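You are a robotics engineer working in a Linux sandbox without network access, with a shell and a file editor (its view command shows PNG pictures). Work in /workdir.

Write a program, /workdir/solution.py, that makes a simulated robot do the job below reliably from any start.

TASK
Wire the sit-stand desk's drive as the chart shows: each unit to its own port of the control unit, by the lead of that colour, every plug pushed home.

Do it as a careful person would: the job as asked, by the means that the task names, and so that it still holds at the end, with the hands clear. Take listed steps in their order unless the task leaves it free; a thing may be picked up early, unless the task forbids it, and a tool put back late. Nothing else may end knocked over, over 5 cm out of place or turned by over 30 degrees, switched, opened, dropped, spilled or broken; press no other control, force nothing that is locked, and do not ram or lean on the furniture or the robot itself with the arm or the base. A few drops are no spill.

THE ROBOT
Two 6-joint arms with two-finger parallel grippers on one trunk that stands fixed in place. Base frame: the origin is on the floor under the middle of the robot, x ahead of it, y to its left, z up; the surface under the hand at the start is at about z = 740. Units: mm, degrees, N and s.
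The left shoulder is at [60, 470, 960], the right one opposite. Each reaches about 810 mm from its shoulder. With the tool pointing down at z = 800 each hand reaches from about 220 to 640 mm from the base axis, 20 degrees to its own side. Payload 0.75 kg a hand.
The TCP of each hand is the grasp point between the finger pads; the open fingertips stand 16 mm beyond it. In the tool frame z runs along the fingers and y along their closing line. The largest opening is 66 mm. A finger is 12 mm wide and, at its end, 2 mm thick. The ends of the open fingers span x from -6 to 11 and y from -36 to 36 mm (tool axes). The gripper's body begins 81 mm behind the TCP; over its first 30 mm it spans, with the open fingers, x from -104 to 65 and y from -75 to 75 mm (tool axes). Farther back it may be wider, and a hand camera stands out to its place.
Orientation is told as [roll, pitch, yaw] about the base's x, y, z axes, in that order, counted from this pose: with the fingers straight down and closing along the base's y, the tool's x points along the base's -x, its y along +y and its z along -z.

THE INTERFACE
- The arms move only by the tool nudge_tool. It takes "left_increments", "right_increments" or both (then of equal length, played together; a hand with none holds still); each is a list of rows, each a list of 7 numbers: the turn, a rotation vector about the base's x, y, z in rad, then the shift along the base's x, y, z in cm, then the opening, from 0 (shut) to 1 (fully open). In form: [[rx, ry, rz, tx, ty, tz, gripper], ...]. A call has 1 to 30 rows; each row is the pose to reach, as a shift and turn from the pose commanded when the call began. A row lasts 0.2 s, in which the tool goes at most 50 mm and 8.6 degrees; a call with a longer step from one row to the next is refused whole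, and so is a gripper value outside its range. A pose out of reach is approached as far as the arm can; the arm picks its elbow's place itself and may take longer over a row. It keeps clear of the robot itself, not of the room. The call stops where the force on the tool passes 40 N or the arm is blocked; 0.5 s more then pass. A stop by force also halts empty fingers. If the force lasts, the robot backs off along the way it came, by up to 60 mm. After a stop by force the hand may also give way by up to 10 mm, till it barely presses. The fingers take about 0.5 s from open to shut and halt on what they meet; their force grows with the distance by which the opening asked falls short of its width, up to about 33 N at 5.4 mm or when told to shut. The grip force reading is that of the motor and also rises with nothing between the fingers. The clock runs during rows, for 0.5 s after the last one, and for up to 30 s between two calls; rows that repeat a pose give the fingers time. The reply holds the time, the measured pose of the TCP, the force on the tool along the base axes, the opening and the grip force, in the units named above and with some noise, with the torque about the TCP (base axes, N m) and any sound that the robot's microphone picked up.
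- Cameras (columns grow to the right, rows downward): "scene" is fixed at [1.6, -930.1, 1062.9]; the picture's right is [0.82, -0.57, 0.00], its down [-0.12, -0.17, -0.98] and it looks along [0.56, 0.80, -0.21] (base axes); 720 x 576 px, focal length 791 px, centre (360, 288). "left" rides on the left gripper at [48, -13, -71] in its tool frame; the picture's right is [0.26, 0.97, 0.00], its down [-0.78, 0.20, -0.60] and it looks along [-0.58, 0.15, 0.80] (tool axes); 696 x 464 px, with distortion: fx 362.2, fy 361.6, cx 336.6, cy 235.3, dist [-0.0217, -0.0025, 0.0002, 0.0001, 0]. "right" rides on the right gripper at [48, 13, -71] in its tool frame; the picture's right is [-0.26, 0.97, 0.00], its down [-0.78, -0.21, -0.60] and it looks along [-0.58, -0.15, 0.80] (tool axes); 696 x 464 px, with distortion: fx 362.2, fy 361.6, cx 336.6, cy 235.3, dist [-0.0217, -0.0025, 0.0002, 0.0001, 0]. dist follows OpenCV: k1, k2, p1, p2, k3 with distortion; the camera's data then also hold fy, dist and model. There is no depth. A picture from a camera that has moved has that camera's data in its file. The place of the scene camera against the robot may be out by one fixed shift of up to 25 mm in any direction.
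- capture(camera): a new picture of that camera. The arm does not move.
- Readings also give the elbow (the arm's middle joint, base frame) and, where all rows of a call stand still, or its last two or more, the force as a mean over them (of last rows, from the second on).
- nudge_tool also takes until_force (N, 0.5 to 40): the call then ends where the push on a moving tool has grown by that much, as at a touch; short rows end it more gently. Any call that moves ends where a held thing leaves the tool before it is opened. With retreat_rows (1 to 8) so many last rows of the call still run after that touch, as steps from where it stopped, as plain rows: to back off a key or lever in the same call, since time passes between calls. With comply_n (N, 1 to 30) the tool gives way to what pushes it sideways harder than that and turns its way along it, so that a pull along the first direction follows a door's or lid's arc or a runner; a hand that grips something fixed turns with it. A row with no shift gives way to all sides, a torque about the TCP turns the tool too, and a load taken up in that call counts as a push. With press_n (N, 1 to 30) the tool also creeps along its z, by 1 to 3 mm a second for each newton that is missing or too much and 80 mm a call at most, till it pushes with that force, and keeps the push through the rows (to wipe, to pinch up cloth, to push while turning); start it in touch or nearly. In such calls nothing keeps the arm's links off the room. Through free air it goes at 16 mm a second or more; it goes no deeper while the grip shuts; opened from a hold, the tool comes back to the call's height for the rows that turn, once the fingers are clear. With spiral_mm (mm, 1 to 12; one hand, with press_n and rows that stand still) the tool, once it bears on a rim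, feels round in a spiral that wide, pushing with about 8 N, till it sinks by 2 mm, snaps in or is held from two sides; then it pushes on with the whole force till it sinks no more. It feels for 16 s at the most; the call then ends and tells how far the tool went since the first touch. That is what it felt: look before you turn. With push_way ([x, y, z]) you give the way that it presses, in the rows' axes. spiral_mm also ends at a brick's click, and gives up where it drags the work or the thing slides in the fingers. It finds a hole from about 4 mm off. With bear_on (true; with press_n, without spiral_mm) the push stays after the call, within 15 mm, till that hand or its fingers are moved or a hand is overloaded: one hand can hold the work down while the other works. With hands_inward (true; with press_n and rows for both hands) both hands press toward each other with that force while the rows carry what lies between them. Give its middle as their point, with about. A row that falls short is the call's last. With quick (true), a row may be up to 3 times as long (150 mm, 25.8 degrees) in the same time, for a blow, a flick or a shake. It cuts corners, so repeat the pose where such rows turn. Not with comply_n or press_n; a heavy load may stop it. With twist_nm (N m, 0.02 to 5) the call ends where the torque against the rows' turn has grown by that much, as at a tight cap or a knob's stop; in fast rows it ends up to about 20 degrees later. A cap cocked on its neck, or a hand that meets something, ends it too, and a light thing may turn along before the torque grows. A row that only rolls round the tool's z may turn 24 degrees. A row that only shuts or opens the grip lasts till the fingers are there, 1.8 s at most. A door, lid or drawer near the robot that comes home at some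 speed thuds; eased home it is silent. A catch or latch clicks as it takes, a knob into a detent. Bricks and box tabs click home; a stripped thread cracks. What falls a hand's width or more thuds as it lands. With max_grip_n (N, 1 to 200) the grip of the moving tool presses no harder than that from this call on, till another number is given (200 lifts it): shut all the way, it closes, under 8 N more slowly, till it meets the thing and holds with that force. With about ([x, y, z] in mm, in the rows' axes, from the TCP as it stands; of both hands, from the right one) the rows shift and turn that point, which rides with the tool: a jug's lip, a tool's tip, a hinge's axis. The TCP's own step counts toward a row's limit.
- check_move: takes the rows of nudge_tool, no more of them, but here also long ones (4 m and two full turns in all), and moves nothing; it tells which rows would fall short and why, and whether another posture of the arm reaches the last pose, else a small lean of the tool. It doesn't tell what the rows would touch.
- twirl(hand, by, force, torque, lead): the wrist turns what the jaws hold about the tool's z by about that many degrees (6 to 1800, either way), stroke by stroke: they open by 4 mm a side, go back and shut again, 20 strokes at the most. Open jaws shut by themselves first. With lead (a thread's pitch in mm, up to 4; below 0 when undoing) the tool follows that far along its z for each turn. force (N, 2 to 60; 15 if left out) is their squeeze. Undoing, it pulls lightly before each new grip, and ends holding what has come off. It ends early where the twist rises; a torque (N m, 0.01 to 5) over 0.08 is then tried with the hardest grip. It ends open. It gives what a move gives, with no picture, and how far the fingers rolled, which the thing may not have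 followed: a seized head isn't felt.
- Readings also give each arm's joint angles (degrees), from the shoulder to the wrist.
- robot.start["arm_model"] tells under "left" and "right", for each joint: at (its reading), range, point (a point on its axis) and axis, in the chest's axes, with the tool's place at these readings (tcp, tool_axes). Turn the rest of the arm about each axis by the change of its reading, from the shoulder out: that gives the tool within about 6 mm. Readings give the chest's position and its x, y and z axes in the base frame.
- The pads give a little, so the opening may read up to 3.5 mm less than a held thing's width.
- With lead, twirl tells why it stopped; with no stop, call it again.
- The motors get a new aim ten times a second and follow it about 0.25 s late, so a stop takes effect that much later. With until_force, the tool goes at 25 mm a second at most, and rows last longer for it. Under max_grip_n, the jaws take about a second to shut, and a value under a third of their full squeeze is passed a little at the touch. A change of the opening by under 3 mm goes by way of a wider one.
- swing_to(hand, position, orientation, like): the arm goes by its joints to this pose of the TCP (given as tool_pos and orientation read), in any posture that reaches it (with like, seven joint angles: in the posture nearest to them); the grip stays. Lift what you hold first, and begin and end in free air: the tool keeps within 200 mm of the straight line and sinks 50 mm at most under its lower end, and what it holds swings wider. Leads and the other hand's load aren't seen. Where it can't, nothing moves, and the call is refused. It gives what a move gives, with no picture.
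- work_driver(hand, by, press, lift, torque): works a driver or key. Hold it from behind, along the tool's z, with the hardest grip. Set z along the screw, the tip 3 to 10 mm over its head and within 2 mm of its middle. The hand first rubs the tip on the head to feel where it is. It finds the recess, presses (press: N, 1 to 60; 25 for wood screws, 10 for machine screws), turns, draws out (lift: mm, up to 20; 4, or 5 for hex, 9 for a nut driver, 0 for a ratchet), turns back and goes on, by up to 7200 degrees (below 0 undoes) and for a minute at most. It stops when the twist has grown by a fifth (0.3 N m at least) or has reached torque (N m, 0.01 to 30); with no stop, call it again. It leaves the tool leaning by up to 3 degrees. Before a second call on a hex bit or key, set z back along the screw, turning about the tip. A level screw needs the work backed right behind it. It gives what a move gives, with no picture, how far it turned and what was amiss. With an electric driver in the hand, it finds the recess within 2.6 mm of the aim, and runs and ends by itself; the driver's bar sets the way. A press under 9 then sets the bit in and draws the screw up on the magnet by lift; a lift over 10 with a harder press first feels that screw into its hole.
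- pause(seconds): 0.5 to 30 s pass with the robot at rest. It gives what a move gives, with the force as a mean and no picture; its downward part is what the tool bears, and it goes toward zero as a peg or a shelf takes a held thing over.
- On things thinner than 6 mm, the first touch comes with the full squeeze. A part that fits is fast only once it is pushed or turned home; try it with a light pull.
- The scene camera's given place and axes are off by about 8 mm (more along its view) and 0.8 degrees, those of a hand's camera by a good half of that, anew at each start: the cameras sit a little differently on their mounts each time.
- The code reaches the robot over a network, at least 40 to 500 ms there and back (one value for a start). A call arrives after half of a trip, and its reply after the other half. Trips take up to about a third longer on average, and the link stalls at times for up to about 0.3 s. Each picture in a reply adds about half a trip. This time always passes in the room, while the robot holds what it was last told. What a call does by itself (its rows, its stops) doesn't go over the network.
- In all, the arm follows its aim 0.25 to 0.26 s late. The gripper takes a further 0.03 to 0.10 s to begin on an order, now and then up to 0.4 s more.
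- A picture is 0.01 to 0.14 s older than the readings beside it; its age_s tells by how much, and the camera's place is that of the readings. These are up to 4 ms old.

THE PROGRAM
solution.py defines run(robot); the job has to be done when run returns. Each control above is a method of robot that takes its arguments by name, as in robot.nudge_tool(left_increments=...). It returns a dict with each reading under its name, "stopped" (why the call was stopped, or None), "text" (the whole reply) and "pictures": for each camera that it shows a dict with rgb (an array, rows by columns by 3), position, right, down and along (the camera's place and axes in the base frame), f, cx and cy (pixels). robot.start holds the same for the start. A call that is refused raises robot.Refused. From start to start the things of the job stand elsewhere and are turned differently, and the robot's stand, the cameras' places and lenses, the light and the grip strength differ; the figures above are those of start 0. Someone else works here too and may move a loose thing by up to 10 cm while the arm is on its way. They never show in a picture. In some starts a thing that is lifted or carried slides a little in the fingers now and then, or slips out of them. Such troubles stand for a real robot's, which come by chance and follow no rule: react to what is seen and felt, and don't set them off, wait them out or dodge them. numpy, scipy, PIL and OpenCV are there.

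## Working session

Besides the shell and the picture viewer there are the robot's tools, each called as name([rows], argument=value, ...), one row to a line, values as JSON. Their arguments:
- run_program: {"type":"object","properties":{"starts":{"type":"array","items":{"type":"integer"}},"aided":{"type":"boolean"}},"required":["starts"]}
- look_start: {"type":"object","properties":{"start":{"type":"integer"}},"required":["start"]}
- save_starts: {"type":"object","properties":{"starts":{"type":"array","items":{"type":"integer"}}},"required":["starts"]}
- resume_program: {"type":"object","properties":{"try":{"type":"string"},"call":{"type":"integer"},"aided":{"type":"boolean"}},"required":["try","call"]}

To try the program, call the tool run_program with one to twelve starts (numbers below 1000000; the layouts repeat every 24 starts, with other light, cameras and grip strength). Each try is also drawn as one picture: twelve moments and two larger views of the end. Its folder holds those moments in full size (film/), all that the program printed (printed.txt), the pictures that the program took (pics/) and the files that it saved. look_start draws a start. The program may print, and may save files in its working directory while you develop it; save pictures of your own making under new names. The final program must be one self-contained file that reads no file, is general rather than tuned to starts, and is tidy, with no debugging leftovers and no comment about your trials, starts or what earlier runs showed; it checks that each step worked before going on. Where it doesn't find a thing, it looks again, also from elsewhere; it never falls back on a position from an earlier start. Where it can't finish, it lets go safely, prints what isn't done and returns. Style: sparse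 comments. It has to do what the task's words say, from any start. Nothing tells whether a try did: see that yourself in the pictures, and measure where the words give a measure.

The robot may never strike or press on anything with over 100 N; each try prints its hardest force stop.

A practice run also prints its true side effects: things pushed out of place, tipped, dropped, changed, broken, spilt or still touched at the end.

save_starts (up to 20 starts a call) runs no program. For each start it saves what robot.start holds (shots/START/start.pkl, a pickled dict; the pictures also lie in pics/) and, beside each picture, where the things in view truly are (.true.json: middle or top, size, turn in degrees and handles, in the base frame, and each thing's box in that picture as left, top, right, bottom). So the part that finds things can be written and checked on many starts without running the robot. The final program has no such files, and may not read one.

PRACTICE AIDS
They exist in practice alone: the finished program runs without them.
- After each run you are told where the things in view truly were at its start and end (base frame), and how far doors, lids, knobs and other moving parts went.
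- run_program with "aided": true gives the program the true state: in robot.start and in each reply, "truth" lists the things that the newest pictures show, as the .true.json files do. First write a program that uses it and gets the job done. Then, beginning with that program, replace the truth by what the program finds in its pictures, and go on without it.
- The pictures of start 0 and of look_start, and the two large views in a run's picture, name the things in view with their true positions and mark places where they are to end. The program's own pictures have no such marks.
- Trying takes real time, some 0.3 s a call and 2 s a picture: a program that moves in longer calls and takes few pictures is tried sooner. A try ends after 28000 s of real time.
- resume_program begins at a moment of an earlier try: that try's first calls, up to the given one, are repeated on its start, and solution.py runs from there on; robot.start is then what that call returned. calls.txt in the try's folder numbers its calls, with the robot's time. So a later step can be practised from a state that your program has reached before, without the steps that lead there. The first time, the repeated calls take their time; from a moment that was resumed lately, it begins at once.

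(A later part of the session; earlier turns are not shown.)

```bash
cd /workdir && ls && wc -l src/*.py dev/*.py && cat src/p1_geometry.py
```

```text
__pycache__
build.sh
dev
exp
pics
runs
shots
solution.py
src
start0
   279 src/p1_geometry.py
   335 src/p2_vision.py
   159 src/p3_model.py
   153 src/p4_arm.py
   388 src/p5_job.py
     9 dev/a1.py
    13 dev/a2.py
    27 dev/a3.py
   105 dev/ba0.py
    44 dev/ba1.py
    29 dev/ba2.py
    25 dev/ba3.py
    23 dev/ba4.py
    25 dev/ba5.py
    24 dev/base0.py
    76 dev/debug_tail.py
    24 dev/fing.py
    25 dev/fing2.py
    59 dev/fing3.py
    20 dev/geo0.py
    38 dev/kin0.py
    28 dev/layouts.py
    49 dev/lib.py
    14 dev/mont.py
    14 dev/pushes.py
    18 dev/reach.py
    16 dev/t_board.py
    28 dev/t_choose.py
    26 dev/t_dims.py
    41 dev/t_dims2.py
    21 dev/t_est.py
    16 dev/t_fing.py
    11 dev/t_hand.py
    17 dev/t_plug.py
    36 dev/t_slip.py
    22 dev/t_stiff.py
  2237 total
"""Wires the sit-stand desk's drive: six leads, twelve plugs.

Places are kept in the frame of the board that carries the units: its origin is on the table
under the middle of the control unit's front, x runs into the units, y to the left, z up.
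Poses are 4 x 4 matrices in mm; a twist is a shift in mm and a rotation vector in degrees.
"""
import functools

import cv2
import numpy as np
from scipy.optimize import linear_sum_assignment
from scipy.spatial.transform import Rotation

DOWN = np.diag([-1.0, 1.0, -1.0])
SOCKET_Z, TABLE_Z = 42.0, -1.2

# name: middle y, half width, top z, depth, shade
UNITS = {
    "control unit": (0, 124.8, 59.7, 109.4, "dark"),
    "left column": (390, 47.5, 82.1, 99.7, "pale"),
    "power supply": (280, 32.0, 57.5, 124.7, "dark"),
    "bump sensor": (190, 25.0, 58.2, 59.2, "yellow"),
    "charge pad": (-190, 31.1, 58.0, 79.7, "pale"),
    "keypad": (-280, 28.9, 57.4, 129.1, "dark"),
    "right column": (-390, 47.5, 82.1, 99.7, "pale"),
}

# unit, colour of its lead, port of the control unit, y of that port
CHART = [
    ("left column", "black", "M1", 60),
    ("power supply", "red", "DC", 100),
    ("bump sensor", "yellow", "SENSE", 20),
    ("charge pad", "white", "USB", -20),
    ("keypad", "blue", "KEYS", -100),
    ("right column", "black", "M2", -60),
]

# colour: body (length, width, height), tip (length, width, height), half size of the socket's rim
PLUGS = {
    "black": ((28, 20, 16), (11, 13.8, 9.6), (7.92, 5.63)),
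    "red": ((28, 17, 13), (9, 5.5, 5.5), (3.43, 3.43)),
    "yellow": ((28, 17, 13), (11.5, 11.3, 7.6), (6.9, 4.95)),
    "blue": ((28, 17, 13), (11.5, 11.3, 7.6), (6.9, 4.95)),
    "white": ((28, 17, 13), (11, 11.5, 4.5), (7.01, 3.22)),
}
BOOT = (11.0, 4.4, 2.8)
MIDDLE = np.array([-14.0, 0.0, 0.0])


def pose(place=(0, 0, 0), axes=np.eye(3)):
    axes = np.asarray(axes, float)
    out = np.zeros(np.broadcast_shapes(axes.shape[:-2], np.shape(place)[:-1]) + (4, 4))
    out[..., :3, :3], out[..., :3, 3], out[..., 3, 3] = axes, place, 1
    return out


def euler(roll=0.0, pitch=0.0, yaw=0.0):
    return Rotation.from_euler("xyz", [roll, pitch, yaw], degrees=True).as_matrix()


def angles(at):
    return Rotation.from_matrix(at[:3, :3]).as_euler("xyz", degrees=True)


def inv(at):
    back = np.swapaxes(at[..., :3, :3], -1, -2)
    return pose(-(back @ at[..., :3, 3:])[..., 0], back)


def exp(twist):
    twist = np.asarray(twist, float)
    turn = Rotation.from_rotvec(np.radians(twist[..., 3:]).reshape(-1, 3)).as_matrix()
    return pose(twist[..., :3], turn.reshape(twist.shape[:-1] + (3, 3)))


def log(at):
    turn = Rotation.from_matrix(at[..., :3, :3].reshape(-1, 3, 3)).as_rotvec(degrees=True)
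    return np.concatenate([at[..., :3, 3], turn.reshape(at.shape[:-2] + (3,))], -1)


def adjoint(at):
    axes, (x, y, z) = at[:3, :3], np.radians(at[:3, 3])
    lever = np.array([[0, -z, y], [z, 0, -x], [-y, x, 0]])
    return np.block([[axes, lever @ axes], [np.zeros((3, 3)), axes]])


def apply(at, points):
    return np.asarray(points, float) @ np.swapaxes(at[..., :3, :3], -1, -2) + (
        at[..., None, :3, 3] if at.ndim > 2 else at[:3, 3])


def shifted(at, x=0.0, y=0.0, z=0.0):
    return pose((x, y, z)) @ at


def blend(a, b, share):
    turn = Rotation.from_matrix(b[:3, :3] @ a[:3, :3].T).as_rotvec()
    return pose(a[:3, 3] + share * (b[:3, 3] - a[:3, 3]), Rotation.from_rotvec(share * turn).as_matrix() @ a[:3, :3])


def apart(a, b):
    twist = log(inv(a) @ b)
    return np.linalg.norm(twist[:3]), np.linalg.norm(twist[3:])


def middle(plug):
    return apply(plug, MIDDLE)


def unit(v):
    return v / (np.linalg.norm(v, axis=-1, keepdims=True) + 1e-9)


def spread(*sigmas):
    return np.diag(np.square(np.array(sigmas, float)))


def corners(low, high):
    return np.array([(x, y, z) for x in (low[0], high[0]) for y in (low[1], high[1]) for z in (low[2], high[2])], float)


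STEP, RIM, OUTLINE = 0, 1, 2


class Shape:
    """Sample points on the edges of rounded boxes, rods and drawn lines."""

    def __init__(self):
        self.rows, self.solids = np.zeros((0, 16)), np.zeros((0, 2, 3))

    def add(self, points, along, u=(0, 0, 0), v=(0, 0, 0), radius=0.0, side=0, kind=STEP, weight=1.0):
        rows = np.zeros((len(points), 16))
        rows[:, :3], rows[:, 3:6], rows[:, 6:9], rows[:, 9:12] = points, along, u, v
        rows[:, 12], rows[:, 13:] = radius, (side, kind, weight)
        self.rows = np.vstack([self.rows, rows])

    def solid(self, low, high, inset):
        self.solids = np.concatenate([self.solids, [[np.add(low, inset), np.subtract(high, inset)]]])

    def line(self, a, b, count, **how):
        a, b = np.array(a, float), np.array(b, float)
        self.add(a + (np.arange(count)[:, None] + 0.5) / count * (b - a), unit(b - a), **how)

    def box(self, low, high, radius, counts, **how):
        inner, axes = np.array([np.add(low, radius), np.subtract(high, radius)], float), np.eye(3)
        for k, i, j in ((0, 1, 2), (1, 0, 2), (2, 0, 1)):
            for si, sj in ((0, 0), (0, 1), (1, 0), (1, 1)):
                ends = inner.copy()
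                ends[:, i], ends[:, j] = inner[si, i], inner[sj, j]
                self.line(*ends, counts[k], u=axes[i] * (2 * si - 1), v=axes[j] * (2 * sj - 1), radius=radius, **how)
        self.solid(low, high, 0.5 * radius + 0.05)

    def rod(self, x0, x1, r0, r1, count, **how):
        radius = r0 + (np.arange(count) + 0.5) / count * (r1 - r0)
        for side in (-1, 1):
            self.line((x0, 0, 0), (x1, 0, 0), count, radius=radius, side=side, **how)

    def edges(self, eye):
        """What shows from the eye: points, directions, outward normals, kinds, weights, row numbers."""
        base, along, u, v = (self.rows[:, k:k + 3] for k in (0, 3, 6, 9))
        radius, side, kind, weight = self.rows[:, 12:].T
        sight = eye - base
        a, b = (sight * u).sum(1), (sight * v).sum(1)
        rounded = np.abs(v).sum(1) > 0
        crease = rounded & (a > 0) & (b > 0)
        out = unit(np.where(crease[:, None], u + v, np.abs(b)[:, None] * u + np.abs(a)[:, None] * v))
        out = np.where(side[:, None] != 0, side[:, None] * unit(np.cross(along, sight)), out)
        points = base + radius[:, None] * out
        ray = eye - points
        ray[np.abs(ray) < 1e-9] = 1e-9
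        hits = (self.solids[None] - points[:, None, None]) / ray[:, None, None]
        enter, leave = hits.min(2).max(2), hits.max(2).min(2)
        hidden = ((enter < leave) & (leave > 0) & (enter < 1)).any(1) | (rounded & (a < 0) & (b < 0))
        keep = np.nonzero(~hidden)[0]
        kind, weight = np.where(crease, STEP, kind), np.where(crease, 0.15, 1) * weight
        return points[keep], along[keep], out[keep], kind[keep], weight[keep], keep


def sockets():
    """Every socket: its name, its y, the colour of its lead and the unit that has it."""
    for name, colour, port, y in CHART:
        yield port, y, colour, "control unit"
        yield name, UNITS[name][0], colour, name


def board_shape():
    shape = Shape()
    shape.solid((-2, -460, -5), (120, 460, 12), 0.6)
    shape.line((-2.0, -457, 0.8), (-2.0, 457, 0.8), 180)
    shape.line((-2.1, -457, 10.6), (-2.1, 457, 10.6), 180, weight=0.2)
    for y in (-459.5, 459.5):
        shape.line((2, y, 11.8), (110, y, 11.8), 20, weight=0.5)
    for y, half, top, depth, _ in UNITS.values():
        counts = [int(size / 4) - 1 for size in (depth, 2 * half, top - 12)]
        shape.box((0, y - half, 12), (depth, y + half, top), 3.3, counts)
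    for _, y, colour, owner in sockets():
        dark = UNITS[owner][4] == "dark"
        w, h = np.array(PLUGS[colour][2]) - (0 if dark else 0.43)
        how = dict(kind=RIM if dark else STEP, weight=2.0)
        if colour == "red":
            c, s = np.cos(np.arange(16) * np.pi / 8), np.sin(np.arange(16) * np.pi / 8)
            shape.add(np.c_[0 * c, y + w * c, SOCKET_Z + w * s], np.c_[0 * c, -s, c], **how)
            continue
        for k in (-1, 1):
            shape.line((0, y - w + 1, SOCKET_Z + k * h), (0, y + w - 1, SOCKET_Z + k * h), 6, **how)
            shape.line((0, y + k * w, SOCKET_Z - h + 1), (0, y + k * w, SOCKET_Z + h - 1), 4, **how)
    return shape


def board_patches():
    """Points on the faces of the board and units, with the faces' normals and shades."""
    found = []

    def face(origin, a, b, normal, shade):
        i, j = np.meshgrid(*[(np.arange(n) + 0.5) / n for n in (max(1, round(np.linalg.norm(e) / 9)) for e in (a, b))])
        found.extend((origin + s * np.array(a) + t * np.array(b), normal, shade) for s, t in zip(i.ravel(), j.ravel()))

    face((-2, -460, 0), (0, 920, 0), (0, 0, 12), (-1, 0, 0), "wood")
    sides = sorted([-460, 460] + [y + k * half for y, half, *_ in UNITS.values() for k in (-1, 1)])
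    for low, high in zip(sides[::2], sides[1::2]):
        face((0, low, 12), (0, high - low, 0), (36, 0, 0), (0, 0, 1), "wood")
    face((-22, -480, 0), (0, 960, 0), (18, 0, 0), (0, 0, 1), "pale")
    for y, half, top, depth, shade in UNITS.values():
        face((0, y - half, 12), (0, 2 * half, 0), (0, 0, top - 12), (-1, 0, 0), shade)
        face((0, y - half, top), (0, 2 * half, 0), (54, 0, 0), (0, 0, 1), shade)
    return [np.array(column) for column in zip(*found)]


def plug_shape(colour):
    """The plug's frame: origin in the middle of the body's front, x along the tip, z up."""
    (length, width, height), (tip, tip_w, tip_h), _ = PLUGS[colour]
    shape = Shape()
    shape.box((-length, -width / 2, -height / 2), (0, width / 2, height / 2), 1.8, (12, 10, 6), kind=OUTLINE)
    shape.rod(-length - BOOT[0], -length, BOOT[2], BOOT[1], 6, kind=OUTLINE, weight=0.6)
    shape.solid((-length - 25, -3.6, -3.6), (-length, 3.6, 3.6), 0)
    shape.rows = shape.rows[~((shape.rows[:, 13] == 0) & (shape.rows[:, 0] < -length))]
    if colour == "red":
        shape.rod(0, tip - 2, tip_w / 2, tip_w / 2, 4, weight=0.4)
    else:
        shape.box((-1, -tip_w / 2, -tip_h / 2), (tip, tip_w / 2, tip_h / 2), 0.4, (5, 6, 3), weight=0.5)
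    return shape


def plug_hull(colour):
    (length, width, height), (tip, tip_w, tip_h), _ = PLUGS[colour]
    return [corners((-length, -width / 2, -height / 2), (0, width / 2, height / 2)),
            corners((0, -tip_w / 2, -tip_h / 2), (tip, tip_w / 2, tip_h / 2)),
            corners((-length - 25, -4, -4), (-length, 4, 4))]


# Outline of a finger in tool axes, y counted from its pad: back edge, end, front edge.
FINGER = np.array([(17.2, 15.6, -20), (9.8, 1.4, 14.8), (11.6, 0.1, 13.5), (0.6, 0.0, 13.0), (-12.2, 3.4, -25)])
FINGERTIP = np.array([6.0, 0.0, 14.0])


def finger_shape(gap):
    shape = Shape()
    for side in (-1, 1):
        p = (FINGER + (0, gap / 2, 0)) * (1, side, 1)
        for a, b, count in ((p[0], p[1], 30), (p[2], p[3], 10), (p[3], p[4], 40)):
            shape.line(a + 0.05 * (b - a), b - 0.05 * (b - a), count, side=side, kind=OUTLINE)
    return shape


def finger_hulls(gap):
    blade = np.vstack([FINGER, [(20, 21, -33), (-24, 6.5, -60), (-10, 30, -60), (18, 5, -33)]])
    knuckle = corners((-10, 7, -62), (14, 30, -34)).tolist() + corners((14, 7, -62), (27, 30, -41)).tolist()
    return [(np.array(part) + (0, gap / 2, 0)) * (1, side, 1) for side in (-1, 1) for part in (blade, knuckle)]


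def hand_points(gap):
    """Points all over the fingers and the face of the gripper's body."""
    shares = np.linspace(0, 1, 9)[:, None, None, None]
    hulls = finger_hulls(gap) + [corners((-104, -75, -81), (65, 75, -81))[::2]]
    return np.vstack([(hull + shares * (hull[:, None] - hull)).reshape(-1, 3) for hull in hulls])


BOARD, PATCHES = board_shape(), board_patches()
PLUG_SHAPES = {colour: plug_shape(colour) for colour in PLUGS}
```

```bash
cd /workdir && cat src/p2_vision.py
```

```text
# How each colour stands out from the table, as weights on the square roots of red, green and blue.
TINTS = {
    "black": (-0.6, -0.6, -0.6),
    "white": (1.6, 1.6, 1.6),
    "red": (2.6, -2.6, 0.0),
    "yellow": (1.0, 1.0, -2.0),
    "blue": (-2.6, 0.0, 2.6),
}
RANDOM = np.random.default_rng(0)


def ramp(x, low, high):
    return np.clip((x - low) / (high - low), 0, 1)


def hues(tone):
    """How well each pixel matches each lead's colour, from 0 to 1."""
    grey = tone.mean(-1) + 1e-3
    a, b = (tone[..., 0] - tone[..., 1]) / grey, (tone[..., 1] - tone[..., 2]) / grey
    plain = 1 - ramp(np.hypot(a, b), 0.1, 0.2)
    return {
        "red": ramp(a - b, 0.12, 0.32),
        "yellow": ramp(b - 1.5 * a, 0.1, 0.25),
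        "blue": ramp(-b, 0.08, 0.2),
        "black": plain * (1 - ramp(grey, 0.66, 0.8)),
        "white": plain * ramp(grey, 1.01, 1.07),
    }


class Picture:
    def __init__(self, shot):
        self.rgb = np.asarray(shot["rgb"])
        self.size = np.array(self.rgb.shape[1::-1])
        self.focal = np.array([shot["f"], shot.get("fy", shot["f"])])
        self.centre = np.array([shot["cx"], shot["cy"]])
        self.dist = np.array(shot.get("dist", np.zeros(5)), float)
        axes = Rotation.from_matrix(np.array([shot["right"], shot["down"], shot["along"]], float).T).as_matrix()
        self.read = pose(shot["position"], axes)
        self.covered = np.zeros(self.rgb.shape[:2], np.uint8)
        self.camera = None
        self.balance(np.percentile(self.rgb[:120].reshape(-1, 3), 70, axis=0))

    def balance(self, table):
        self.tone = cv2.GaussianBlur(np.sqrt(self.rgb / table).astype(np.float32), (0, 0), 0.7)

    def project(self, points):
        xy = points[..., :2] / np.maximum(points[..., 2:], 5)
        x, y = xy[..., 0], xy[..., 1]
        k1, k2, p1, p2, k3 = self.dist
        r = np.minimum(x * x + y * y, 2.5)
        scale = 1 + r * (k1 + r * (k2 + r * k3))
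        bent = np.stack([x * scale + 2 * p1 * x * y + p2 * (r + 2 * x * x),
                         y * scale + p1 * (r + 2 * y * y) + 2 * p2 * x * y], -1)
        return bent * self.focal + self.centre

    def sample(self, image, uv):
        flat = uv.reshape(-1, uv.shape[-2], 2).astype(np.float32)
        got = cv2.remap(image, flat, None, cv2.INTER_LINEAR, borderMode=cv2.BORDER_REPLICATE)
        return got.reshape(uv.shape[:-1] + image.shape[2:])

    def shows(self, uv, covered=None):
        inside = ((uv > 2) & (uv < self.size - 3)).all(-1)
        u, v = np.moveaxis(np.clip(uv, 0, self.size - 1).astype(int), -1, 0)
        return inside & ((self.covered if covered is None else covered)[v, u] == 0)

    def silhouette(self, at, hulls, margin):
        mask = np.zeros_like(self.covered)
        for hull in hulls:
            points = apply(at, hull)
            if (points[:, 2] > 10).any():
                outline = cv2.convexHull(np.clip(self.project(points), -4000, 4000).astype(np.int32))
                cv2.fillConvexPoly(mask, outline, 1)
        kernel = cv2.getStructuringElement(cv2.MORPH_ELLIPSE, (2 * abs(margin) + 1,) * 2)
        return (cv2.dilate if margin > 0 else cv2.erode)(mask, kernel)

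    def tint(self, colour):
        return self.tone @ np.array(TINTS[colour], np.float32)

    def shades(self):
        red, green, blue = np.moveaxis(self.tone, -1, 0)
        light = green + 0.02
        warm = (red - blue) / light
        plain = 1 - ramp(np.abs(warm), 0.1, 0.2)
        return {
            "wood": ramp(warm, 0.12, 0.22) * (1 - ramp(warm, 0.5, 0.62)) * ramp(light, 0.35, 0.5),
            "yellow": ramp(warm, 0.5, 0.62) * ramp(light, 0.45, 0.6) * (1 - ramp(red / light, 1.3, 1.45)),
            "dark": 1 - ramp(light, 0.58, 0.72),
            "pale": plain * ramp(light, 0.58, 0.72),
        }


class Fit:
    """A shape's pose in the camera's frame, fitted to the edges in one picture."""

    def __init__(self, picture, shape, prior, cov, colour=None, covered=None, farthest=520):
        self.picture, self.shape, self.prior, self.cov = picture, shape, prior, cov
        self.colour, self.covered, self.farthest = colour, covered, farthest
        self.at, self.info, self.pull = prior, np.zeros((6, 6)), np.zeros(6)
        self.share, self.count, self.score = 0.0, 0, 0.0

    def visible(self):
        points, along, out, kind, weight, rows = self.shape.edges(inv(self.at)[:3, 3])
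        seen = apply(self.at, points)
        uv = self.picture.project(seen)
        ok = self.picture.shows(uv, self.covered) & (seen[:, 2] > 25) & (np.linalg.norm(seen, axis=1) < self.farthest)
        run = unit(self.picture.project(apply(self.at, points + 0.2 * along)) - uv)
        normal = run[:, ::-1] * (-1, 1)
        outward = ((self.picture.project(apply(self.at, points + 0.2 * out)) - uv) * normal).sum(1)
        normal *= np.where(outward < 0, -1, 1)[:, None]
        return [x[ok] for x in (points, uv, run, normal, kind, weight, rows)]

    def search(self, score, levels, count=500, cov=None):
        """Narrowing random search; score(poses, level) rates many poses at once."""
        root = np.linalg.cholesky(self.cov if cov is None else cov)
        start, best = self.at, np.zeros((1, 6))
        for n, level in enumerate(levels):
            if n == 0:
                trials = RANDOM.normal(size=(3 * count, 6))
            else:
                scatter = np.linalg.cholesky(np.cov(best.T) * 0.3 + np.eye(6) * (0.3 * 0.6 ** n) ** 2)
                trials = best[RANDOM.integers(len(best), size=count)] + RANDOM.normal(size=(count, 6)) @ scatter.T
            trials = np.vstack([best, trials])
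            rating = score(start @ exp(trials @ root.T), level) - 0.003 * (trials ** 2).sum(1)
            order = np.argsort(-rating)[:20]
            best, self.score = trials[order], rating[order[0]]
        self.at = start @ exp(root @ best[0])
        return self

    def search_outline(self, levels, count=400, cov=None, cap=0.35):
        points, _, _, normal, kind, weight, _ = self.visible()
        points, normal, weight = (x[kind == OUTLINE] for x in (points, normal, weight))
        if len(points) < 10:
            return self
        tint = self.picture.tint(self.colour)
        blurred = {level: cv2.GaussianBlur(tint, (0, 0), 0.5 * level) for level in set(levels)}

        def score(poses, level):
            uv = self.picture.project(apply(poses, points))
            inner, outer = (self.picture.sample(blurred[level], uv + k * level * normal) for k in (-1, 1))
            rise = np.tanh((inner - outer) / cap) * self.picture.shows(uv, self.covered)
            return rise @ weight / weight.sum()

        return self.search(score, levels, count, cov)

    def search_steps(self, levels, count=300, cov=None):
        points, _, _, normal, kind, weight, _ = self.visible()
        chosen = RANDOM.permutation(np.nonzero((kind == STEP) & (weight > 0.4))[0])[:260]
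        if len(chosen) < 10:
            return self
        points, normal = points[chosen], normal[chosen]
        blurred = {level: cv2.GaussianBlur(self.picture.tone, (0, 0), 0.5 * level) for level in set(levels)}

        def score(poses, level):
            uv = self.picture.project(apply(poses, points))
            inner, outer = (self.picture.sample(blurred[level], uv + k * level * normal) for k in (-0.7, 0.7))
            rise = np.tanh(np.linalg.norm(inner - outer, axis=-1) / 0.25)
            return 3 * np.where(self.picture.shows(uv, self.covered), rise, 0.3).mean(1)

        return self.search(score, levels, count, cov)

    def match(self, reach):
        points, uv, run, normal, kind, weight, rows = self.visible()
        if len(points) == 0:
            return points, uv, normal, weight, rows
        steps = np.arange(-reach - 2, reach + 2.1, 0.5)
        line = uv[:, None] + steps[:, None] * normal[:, None]
        tone = sum(self.picture.sample(self.picture.tone, line + k * run[:, None]) for k in (-1.3, 0, 1.3)) / 3
        change = tone[:, 2:-6] - tone[:, 6:-2]
        strength = np.linalg.norm(change, axis=2)
        if self.colour:
            signed = change @ unit(np.array(TINTS[self.colour]))
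            strength = np.where(kind[:, None] == OUTLINE, np.maximum(signed, 0.4 * strength), strength)
        before, after = tone[:, :-8], tone[:, 8:]
        ridge = 3 * (tone[:, 4:-4] - 0.5 * np.maximum(before, after) - 0.25 * (before + after)).mean(2)
        strength, steps = np.where(kind[:, None] == RIM, ridge, strength), steps[4:-4]
        left, mid, right = strength[:, :-2], strength[:, 1:-1], strength[:, 2:]
        peaks = np.where((mid >= left) & (mid > right), np.maximum(mid, 0), 0)
        k = np.argmax(np.sqrt(peaks) * np.exp(-0.5 * (steps[1:-1] / (0.9 * reach)) ** 2), axis=1)
        left, mid, right, peak = (x[np.arange(len(k)), k] for x in (left, mid, right, peaks))
        offset = steps[k + 1] + 0.25 * np.clip((left - right) / np.minimum(left - 2 * mid + right, -1e-6), -2, 2)
        return points, uv + offset[:, None] * normal, normal, weight * ramp(peak, 0.015, 0.07), rows

    def refine(self, reaches):
        stiff = np.linalg.inv(self.cov)
        nudges = exp(0.01 * np.eye(6))
        for reach in reaches:
            points, target, normal, weight, self.rows = self.match(reach)
            self.count = len(points)
            if self.count < 8:
                self.share = 0.0
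                break
            for _ in range(3):
                uv = self.picture.project(apply(self.at, points))
                slope = ((self.picture.project(apply(self.at @ nudges, points)) - uv) * normal).sum(2).T / 0.01
                self.miss = ((target - uv) * normal).sum(1)
                trust = weight / (1 + (self.miss / max(0.3 * reach, 0.7)) ** 2) * min(1, 3 / reach)
                trust *= min(1, 100 / (trust.sum() + 1e-6))
                self.info = slope.T @ (slope * trust[:, None])
                pull = slope.T @ (trust * self.miss)
                step = np.linalg.solve(self.info + stiff, pull + stiff @ log(inv(self.at) @ self.prior))
                self.at, self.pull = self.at @ exp(step), pull - self.info @ step
            self.good = (np.abs(self.miss) < 1.0) & (weight > 0)
            full = self.shape.rows[self.rows, 15]
            self.share = float((np.minimum(weight / 0.15, full) * self.good).sum() / full.sum())
        return self

    def strain(self):
        """How far the fit has left its prior, in standard deviations."""
        away = log(inv(self.prior) @ self.at)
        return float(np.sqrt(away @ np.linalg.solve(self.cov, away)))

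    def search_board(self, levels=(12, 9, 6, 4, 3, 2), count=900):
        points, _, shade = PATCHES
        picture, maps = self.picture, self.picture.shades()
        near = np.linalg.norm(apply(self.at, points), axis=1) < self.farthest + 100
        chosen = RANDOM.permutation(np.nonzero(near)[0])[:420]
        worth = {"wood": 1.0, "yellow": 2.0, "dark": 1.0, "pale": 0.5}

        def score(poses, level):
            total = 0
            for name, image in maps.items():
                part = points[chosen[shade[chosen] == name]]
                if len(part):
                    votes = np.where(picture.covered, 0, 2 * image - 1).astype(np.float32)
                    votes = np.pad(cv2.GaussianBlur(votes, (0, 0), 0.6 * level), 1)
                    total = total + worth[name] * picture.sample(votes, picture.project(apply(poses, part)) + 1).sum(1)
            return 3 * total / len(chosen)

        return self.search(score, levels, count) if len(chosen) > 20 else self


def fit_board(picture, prior, cov, lost=False):
    """The board in the camera's frame, searched for the more widely the worse the fit is."""
    best = Fit(picture, BOARD, prior, cov).refine((8, 6, 4, 3, 2, 2))
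    for attempt in range(8 if lost else 2):
        if best.share > (0.84 if lost else 0.72) and not (lost and attempt == 0):
            break
        fit = Fit(picture, BOARD, prior, cov, farthest=620 if lost else 520)
        if lost and attempt % 4 == 0:
            fit.search_board(count=600)
        elif attempt:
            fit.at = best.at
        points = fit.visible()[0]
        if len(points) < 30:
            continue
        centre = np.median(points, axis=0)
        about, sight = adjoint(pose(centre)), np.r_[12 * unit(centre - inv(fit.at)[:3, 3]), 0, 0, 0]
        near = about @ spread(4, 4, 4, 2, 4, 1.5) @ about.T + np.outer(sight, sight)
        fit.search_steps((6, 5, 4, 3, 2, 2), cov=near if lost else np.linalg.inv(np.linalg.inv(near) + np.linalg.inv(4 * cov)))
        best = max(best, fit.refine((3, 3, 2, 2)), key=lambda f: f.share * min(f.count, 400))
    return best


def lying(colour, x, y, yaw):
    return pose((x, y, TABLE_Z + PLUGS[colour][0][2] / 2), euler(yaw=yaw))


def fit_plug(picture, colour, prior, cov, levels=(6, 4, 3, 2), covered=None):
    """A plug in the camera's frame. Its cov counts from the middle of its body."""
    about = adjoint(pose(MIDDLE))
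    fit = Fit(picture, PLUG_SHAPES[colour], prior, about @ cov @ about.T, colour, covered)
    return fit.search_outline(levels, count=250).refine((3, 2, 2))


def between(a, b):
    return np.linalg.norm(middle(a) - middle(b))


def distinct(sightings):
    kept = []
    for sure, at in sorted(sightings, key=lambda sighting: -sighting[0]):
        if all(between(at, other) > 15 for _, other in kept):
            kept.append((sure, at))
    return kept


class Plan:
    """The table in front of the board as seen from above, one cell a millimetre."""

    ORIGIN, SHAPE = np.array([-300, -640]), (390, 1280)

    def __init__(self, picture):
        self.picture = picture
        cells = np.moveaxis(np.indices(self.SHAPE), 0, -1) + self.ORIGIN
        seen = apply(inv(picture.camera), np.dstack([cells, np.full(self.SHAPE, 8.0)]))
        uv = picture.project(seen)
        x, y = cells[..., 0], np.abs(cells[..., 1])
        self.seen = picture.shows(uv) & (seen[..., 2] > 30) & (np.linalg.norm(seen, axis=2) < 470) & ((x < -2) | (y > 461))
        bare = self.seen & (x > -260) & (x < -2) & (y < 520)
        if bare.sum() > 500:
            picture.balance(np.percentile(picture.sample(picture.rgb, uv)[bare], 60, axis=0))
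        tone = picture.sample(picture.tone, uv)
        grey = np.where(self.seen, np.clip(150 * tone.mean(2), 0, 255), 150).astype(np.uint8)
        filled = cv2.morphologyEx(cv2.medianBlur(grey, 5), cv2.MORPH_CLOSE, np.ones((21, 21), np.uint8))
        tone /= np.clip(cv2.medianBlur(filled, 61) / 150, 0.72, 1.2)[..., None]
        self.hues = {colour: (match * self.seen).astype(np.float32) for colour, match in hues(tone).items()}

    def guesses(self, colour):
        """Likely places of plugs: thick spots of that colour, with the best fitting heading."""
        match = self.hues[colour]
        thick = cv2.distanceTransform((cv2.medianBlur(match, 3) > 0.5).astype(np.uint8), cv2.DIST_L2, 5)
        votes = np.pad((2 * match - 1) * self.seen, 60).astype(np.float32)
        half = PLUGS[colour][0][1] / 2
        x, y = np.mgrid[-42:43, -42:43]
        for _ in range(10):
            i, j = np.unravel_index(np.argmax(thick), thick.shape)
            if thick[i, j] < 5:
                return
            cv2.circle(thick, (int(j), int(i)), 17, 0, -1)
            found = []
            for yaw in range(-180, 180, 12):
                c, s = np.cos(np.radians(yaw)), np.sin(np.radians(yaw))
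                along, across = c * x + s * y, np.abs(c * y - s * x)
                body = (np.abs(along) < 14) & (across < half)
                tail = (along < -14) & (along > -38) & (across < 2.5)
                ring = (along > -36) & (along < 26) & (across < half + 8) & ~body & ~((along < 0) & (across < 6))
                model = body / body.sum() + 0.4 * tail / tail.sum() - ring / ring.sum()
                rating = cv2.matchTemplate(votes[i + 6:i + 115, j + 6:j + 115], model.astype(np.float32), cv2.TM_CCORR)
                di, dj = np.unravel_index(np.argmax(rating), rating.shape)
                place = self.ORIGIN + (i + di - 12, j + dj - 12) - MIDDLE[0] * np.array([c, s])
                found.append((rating[di, dj] + 0.08 * c, *place, yaw))
            rating, *where = max(found)
            if rating > 1.0:
                yield rating, lying(colour, *where)

    def plugs(self, colour):
        """Plugs of that colour, each with how sure it is."""
        picture, found = self.picture, []
        for rating, guess in self.guesses(colour):
            fit = fit_plug(picture, colour, inv(picture.camera) @ guess, spread(3, 3, 1.2, 5, 3, 7))
            if fit.count > 40 and fit.share > 0.45 and rating > 1.2:
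                found.append((fit.share * rating, picture.camera @ fit.at))
        return distinct(found)
```

```bash
cd /workdir && cat src/p3_model.py src/p4_arm.py
```

```text
JOINTS = [0, 1, 3, 4, 5, 6]
SIDES = ("left", "right")


def read_tool(reply, side):
    return pose(reply[side + "_tool_pos"], euler(*reply[side + "_orientation"]) @ DOWN)


class Chain:
    """An arm's kinematics as its readings tell them."""

    def __init__(self, model, chest):
        self.rest, self.limits = np.array(model["at"])[JOINTS], np.array(model["range"])[JOINTS]
        self.points, self.axes = np.array(model["point"])[JOINTS] + chest, unit(np.array(model["axis"])[JOINTS])
        self.tool = pose(np.add(model["tcp"], chest), Rotation.from_matrix(np.transpose(model["tool_axes"])).as_matrix())

    def links(self, q):
        turns = Rotation.from_rotvec(self.axes * np.radians(q - self.rest)[:, None]).as_matrix()
        axes, points, turned, moved = np.zeros((6, 3)), np.zeros((6, 3)), np.eye(3), np.zeros(3)
        for k, turn in enumerate(turns):
            axes[k], points[k] = turned @ self.axes[k], turned @ self.points[k] + moved
            turned = turned @ turn
            moved = points[k] - turned @ self.points[k]
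        return pose(moved, turned) @ self.tool, points, axes

    def forward(self, q):
        return self.links(q)[0]

    def slope(self, q):
        """The tool's twist, in its own axes, for a degree of each joint."""
        at, points, axes = self.links(q)
        return np.hstack([np.radians(np.cross(axes, at[:3, 3] - points)) @ at[:3, :3], axes @ at[:3, :3]]).T

    def load(self, q):
        """Rough torque of gravity on each joint, N m."""
        at, points, axes = self.links(q)
        masses = np.array([(points[1] + points[2]) / 2, (points[2] + points[4]) / 2, apply(at, (10, 0, -120))])
        lever = np.array([(masses[k:] - point).sum(0) for point, k in zip(points, (0, 0, 1, 2, 2, 2))])
        return (np.cross(lever, (0, 0, -0.0085)) * axes).sum(1)

    def solve(self, goal, q, forward=None):
        """Joint angles near q for a tool pose, or None."""
        for _ in range(30):
            miss = log(inv((forward or self.forward)(q)) @ goal)
            if np.abs(miss).max() < 0.005:
                return q
            slope = self.slope(q)
            step = np.linalg.solve(slope.T @ slope + 1e-4 * np.eye(6), slope.T @ miss)
            q = q + step * min(1, 20 / np.abs(step).max())
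        return None

    def sharpen(self, at, q):
        """Joint readings are coarse; the tool's pose tells them more finely."""
        weight, fine = np.diag([44, 44, 44, 200, 200, 200]), q
        for _ in range(3):
            slope = self.slope(fine)
            pull = slope.T @ weight @ log(inv(self.forward(fine)) @ at) + 10 * (q - fine)
            fine = fine + np.linalg.solve(slope.T @ weight @ slope + 10 * np.eye(6), pull)
        return fine

    def stretch(self, q):
        points = self.links(q)[1]
        return np.linalg.norm(points[4] - points[1])


class Belief:
    """Kalman filter for the board's place and for how the arms and cameras differ from their readings.

    For each arm it holds joint offsets, joint flex under gravity, a passing error of the joints
    and the camera's mounting error.
    """

    OFFSET, FLEX, PLAY, MOUNT = (np.arange(6) + 6 * k for k in range(4))
    PLAY_SIGMA = np.array([0.08, 0.08, 0.08, 0.2, 0.2, 0.2])

    def __init__(self, start):
        self.chains = {s: Chain(start["arm_model"][s], np.array(start["chest position"])) for s in SIDES}
        self.given = {s: inv(read_tool(start, s)) @ Picture(start["pictures"][s]).read for s in SIDES}
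        self.board, self.placed = pose((500, 0, 740)), False
        self.first, self.last = dict(left=6, right=30), {}
        arm = [1.5, 1.5, 2, 3.5, 3.5, 3.5] + [0.3, 0.3, 0.4, 1, 1, 1] + list(self.PLAY_SIGMA) + [3, 3, 4, 1, 1, 1]
        self.x, self.cov = np.zeros(54), spread(50, 130, 3, 0.2, 0.2, 4, *arm, *arm)

    def base(self, x=None):
        return self.board @ exp((self.x if x is None else x)[:6])

    def tool(self, side, q, x=None):
        """Where the tool truly is, on the board."""
        chain, own = self.chains[side], (self.x if x is None else x)[self.first[side]:]
        true = q + own[self.OFFSET] + own[self.FLEX] * chain.load(q) + own[self.PLAY]
        return inv(self.base(x)) @ chain.forward(true)

    def mount(self, side, x=None):
        return self.given[side] @ exp((self.x if x is None else x)[self.first[side] + self.MOUNT])

    def camera(self, side, q, x=None):
        return self.tool(side, q, x) @ self.mount(side, x)

    def joints(self, side, goal, near):
        return self.chains[side].solve(goal, near, lambda q: self.tool(side, q))

    def travel(self, side, q):
        keep = np.exp(-np.abs(q - self.last.get(side, q)).sum() / 25 - 0.02)
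        play, self.last[side] = self.first[side] + self.PLAY, q
        self.x[play] *= keep
        self.cov[play] *= keep
        self.cov[:, play] *= keep
        self.cov[play, play] += (1 - keep ** 2) * self.PLAY_SIGMA ** 2

    def linear(self, view, x):
        at = view(x)
        return at, log(inv(at) @ np.array([view(x + 0.01 * e) for e in np.eye(len(x))])).T / 0.01

    def expect(self, view):
        at, slope = self.linear(view, self.x)
        return at, slope @ self.cov @ slope.T

    def absorb(self, view, fit, floor=np.zeros((6, 6))):
        x = self.x
        for _ in range(3):
            at, slope = self.linear(view, x)
            away = log(inv(fit.at) @ at) + slope @ (self.x - x)
            gain = self.cov @ slope.T @ np.linalg.inv(np.eye(6) + fit.info @ (slope @ self.cov @ slope.T + floor))
            x, before = self.x + gain @ (fit.pull - fit.info @ away), x
            if np.abs(x - before).max() < 0.5:
                break
        cov = self.cov - gain @ fit.info @ slope @ self.cov
        self.x, self.cov = x, (cov + cov.T) / 2

    def see_fingers(self, side, picture, gap):
        def view(x):
            return inv(self.mount(side, x))

        at, cov = self.expect(view)
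        floor = spread(0.3, 0.3, 0.3, 0.3, 0.3, 0.3)
        fit = Fit(picture, finger_shape(gap), at, cov + floor, "black")
        fit.search_outline((12, 8, 6, 4, 3, 2), cap=0.15).refine((4, 3, 2, 2))
        if fit.share > 0.7:
            self.absorb(view, fit, floor)
        return fit.share > 0.7

    def see_board(self, side, q, picture):
        def view(x):
            return inv(self.camera(side, q, x))

        self.travel(side, q)
        at, cov = self.expect(view)
        about = adjoint(inv(at) @ inv(self.mount(side)))
        fit = fit_board(picture, at, 2 * cov + about @ spread(0.5, 0.5, 0.5, 0.2, 0.2, 0.2) @ about.T, not self.placed)
        good = fit.share > 0.75 and fit.count > 250 if not self.placed else fit.share > 0.55 and fit.count > 15
        if good and not self.placed:
            found = picture.read @ fit.at
            self.board, self.placed = pose((*found[:2, 3], 741)), True
        if good:
            self.absorb(view, fit)
        picture.camera = self.camera(side, q)
        return fit if good else None


class Setback(Exception):
    """A step didn't work and may be tried again."""


class Arm:
    """Moves one arm by true poses on the board, making up for sag and friction in its joints.

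    A Kalman filter learns by how much the command must lead each joint: a passing bias, a share
    for gravity and a share for friction. It also learns where the command itself stands.
    """

    BIAS, SAG, DRAG, AIM = (np.arange(6) + 6 * k for k in range(4))
    FRICTION = np.array([0.14, 0.9, 0.45, 0.15, 0.18, 0.17])
    STIFFNESS = np.array([90, 125, 160, 80, 90, 12]) / 3.283
    JITTER = spread(0.45, 0.45, 0.45, 0.04, 0.04, 0.04)

    def __init__(self, robot, belief, side):
        self.robot, self.belief, self.side, self.chain = robot, belief, side, belief.chains[side]
        self.sign = 1 if side == "left" else -1
        self.snapped = False
        self.take(robot.start)
        self.aim, self.opening = read_tool(robot.start, side), 66.0
        self.lead = np.r_[np.zeros(6), 0, -0.14, -0.12, -1, -1, 0, self.FRICTION, np.zeros(6)]
        self.doubt = spread(*[0.1] * 6, 0, 0.04, 0.04, 0.7, 0.7, 0, *0.25 * self.FRICTION, 6, 6, 8, 1, 1, 1)
        self.way, self.finger_views = np.zeros(6), 0

    def take(self, reply):
        self.reply, self.gap = reply, reply[self.side + "_finger_gap"]
        self.snapped |= "snap" in str(reply.get("heard"))
        self.q = self.chain.sharpen(read_tool(reply, self.side), np.array(reply[self.side + "_joint angles"])[JOINTS])

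    @property
    def tool(self):
        return self.belief.tool(self.side, self.q)

    def command(self, q, way):
        return q + self.lead[self.BIAS] + self.lead[self.SAG] * self.chain.load(q) + self.lead[self.DRAG] * way

    def lose_aim(self, aim):
        self.aim = aim
        self.doubt[self.AIM] = self.doubt[:, self.AIM] = 0
        self.doubt[self.AIM, self.AIM] = np.square([6, 6, 8, 1, 1, 1])

    def send(self, commands, openings, **options):
        """Plays joint commands; tells whether they ran to their end."""
        poses, last = [], self.aim
        for command, opening in zip(commands, openings):
            goal = self.chain.forward(command)
            distance, angle = apart(last, goal)
            parts = int(max(distance / 48, angle / 8.3)) + 1
            poses += [(blend(last, goal, (k + 1) / parts), opening) for k in range(parts)]
            last = goal
        for first in range(0, len(poses), 30):
            rows = [[*Rotation.from_matrix(at[:3, :3] @ self.aim[:3, :3].T).as_rotvec(),
                     *(at[:3, 3] - self.aim[:3, 3]) / 10, opening / 66] for at, opening in poses[first:first + 30]]
            self.take(self.robot.nudge_tool(**{self.side + "_increments": np.array(rows).tolist()}, **options))
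            self.aim, self.opening = poses[first:first + 30][-1]
            if self.reply["stopped"] or "out of reach" in self.reply["text"]:
                self.lose_aim(read_tool(self.reply, self.side))
                return False
        return True

    def route(self, goals, pace):
        path, at = [self.q], self.tool
        for n, goal in enumerate(goals):
            distance, angle = apart(at, goal)
            steps = int(max(distance / pace, angle / 6)) + 1
            shares = list(np.arange(1, steps + 1) / steps)
            if n == len(goals) - 1 and distance / steps > 6:
                shares.insert(-1, 1 - 0.25 / steps)
            for share in shares:
                q = self.belief.joints(self.side, blend(at, goal, share), path[-1])
                if q is None or self.chain.stretch(q) > 603 or (np.abs(q[3:]) > (172, 120, 172)).any():
                    raise Setback("out of reach")
                path.append(q)
            at = goal

    def move(self, *goals, opening=None, pace=35, free=True):
        """Straight lines through the goals."""
        path = self.route(goals, pace)
        way, run, commands = np.zeros(6), np.zeros(6), []
        for before, q in zip(path, path[1:]):
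            step = q - before
            turned = (np.abs(step) > 0.025 / (len(path) - 1)) & (np.sign(step) != way)
            way, run = np.where(turned, np.sign(step), way), np.where(turned, 0, run) + np.abs(step)
            commands.append(self.command(q, way))
        if len(commands) > 2:
            commands.append(commands[-1])
        self.way, travel = way, np.abs(path[-1] - path[0])
        self.doubt[self.BIAS, self.BIAS] += (0.002 * travel.sum() + 0.008) ** 2
        self.doubt[self.DRAG, self.DRAG] += ((0.0003 * travel.sum() + 0.002) * self.FRICTION) ** 2
        if not self.send(commands, [self.opening if opening is None else opening] * len(commands)):
            raise Setback(self.reply["stopped"] or "out of reach")
        if free:
            direct, moved = run > np.abs(np.diff(path, axis=0)).sum(0) - 0.05, self.q - path[0]
            self.learn(commands[-1], np.where(direct, np.where(np.abs(moved) > 0.06, np.sign(moved), way), way * (run > 0.8)))

    def learn(self, command, way):
        """Joints that were sliding tell their lead."""
        into = np.linalg.inv(self.chain.slope(self.q))
        aimed = into @ np.block([[self.aim[:3, :3].T, np.zeros((3, 3))], [np.zeros((3, 3)), np.eye(3)]])
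        told = way != 0
        slope = np.hstack([np.eye(6), np.diag(self.chain.load(self.q)), np.diag(way), -aimed])[told]
        noise = (into @ self.JITTER @ into.T + 0.03 ** 2 * np.eye(6))[told][:, told]
        gain = self.doubt @ slope.T @ np.linalg.inv(slope @ self.doubt @ slope.T + noise)
        self.lead += gain @ (command - self.command(self.q, way))[told]
        self.doubt -= gain @ slope @ self.doubt
        self.lead[self.DRAG] = np.clip(self.lead[self.DRAG], 0.5 * self.FRICTION, 2 * self.FRICTION)
        self.aim = shifted(self.aim @ exp(self.lead[self.AIM] * (0, 0, 0, 1, 1, 1)), *self.lead[self.AIM[:3]])
        self.lead[self.AIM] = 0

    def push(self, held, force, goal=None):
        """Bends the joints so that they push along the held plug's axis, on the way to a goal if there is one.

        The friction of a stretched arm counts toward the force stop, so its shoulder and elbow are
        left standing under a hard push and the other joints do the work.
        """
        slope = adjoint(inv(held)) @ self.chain.slope(self.q)
        way = np.clip(15 * np.linalg.solve(slope, np.eye(6)[0]), -1, 1) * (0 if goal is None else np.copysign(1, force))
        drag = np.linalg.norm(np.linalg.solve(slope.T, self.STIFFNESS * self.lead[self.DRAG] * way)[:3])
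        if goal is None or abs(force) + drag > 28:
            q, way = self.q, way * np.clip((24 - abs(force)) / (drag + 1), 0, 1)
        else:
            q = self.route([goal], 50)[-1]
        self.way, command = way, self.command(q, way) + force * slope[0] / self.STIFFNESS
        before = self.chain.solve(self.aim, self.q)
        return self.send([command if before is None else (before + command) / 2, command, command], [self.opening] * 3)

    def grip(self, opening):
        self.take(self.robot.nudge_tool(**{self.side + "_increments": [[0] * 6 + [opening / 66]] * 3}))
        self.opening = opening
        if self.reply["stopped"]:
            self.lose_aim(read_tool(self.reply, self.side))

    def look(self, plugs=(), held=None):
        """A picture with the camera's true place. Plugs on the board and in the hand are masked."""
        picture = Picture(self.robot.capture(camera=self.side)["pictures"][self.side])
        self.q = self.chain.sharpen(picture.read @ inv(self.belief.given[self.side]), self.q)
        return self.study(picture, plugs, held)

    def study(self, picture, plugs=(), held=None):
        if self.gap > 60 and self.finger_views < 3:
            self.finger_views += self.belief.see_fingers(self.side, picture, self.gap)
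        tool = inv(self.belief.mount(self.side))
        picture.fingers = picture.silhouette(tool, finger_hulls(self.gap), 4)
        picture.covered = picture.fingers.copy()
        for colour, at in [(colour, inv(self.tool) @ at) for colour, at in plugs] + [held] * bool(held):
            picture.covered |= picture.silhouette(tool @ at, plug_hull(colour), 5)
        picture.board = self.belief.see_board(self.side, self.q, picture)
        return picture
```

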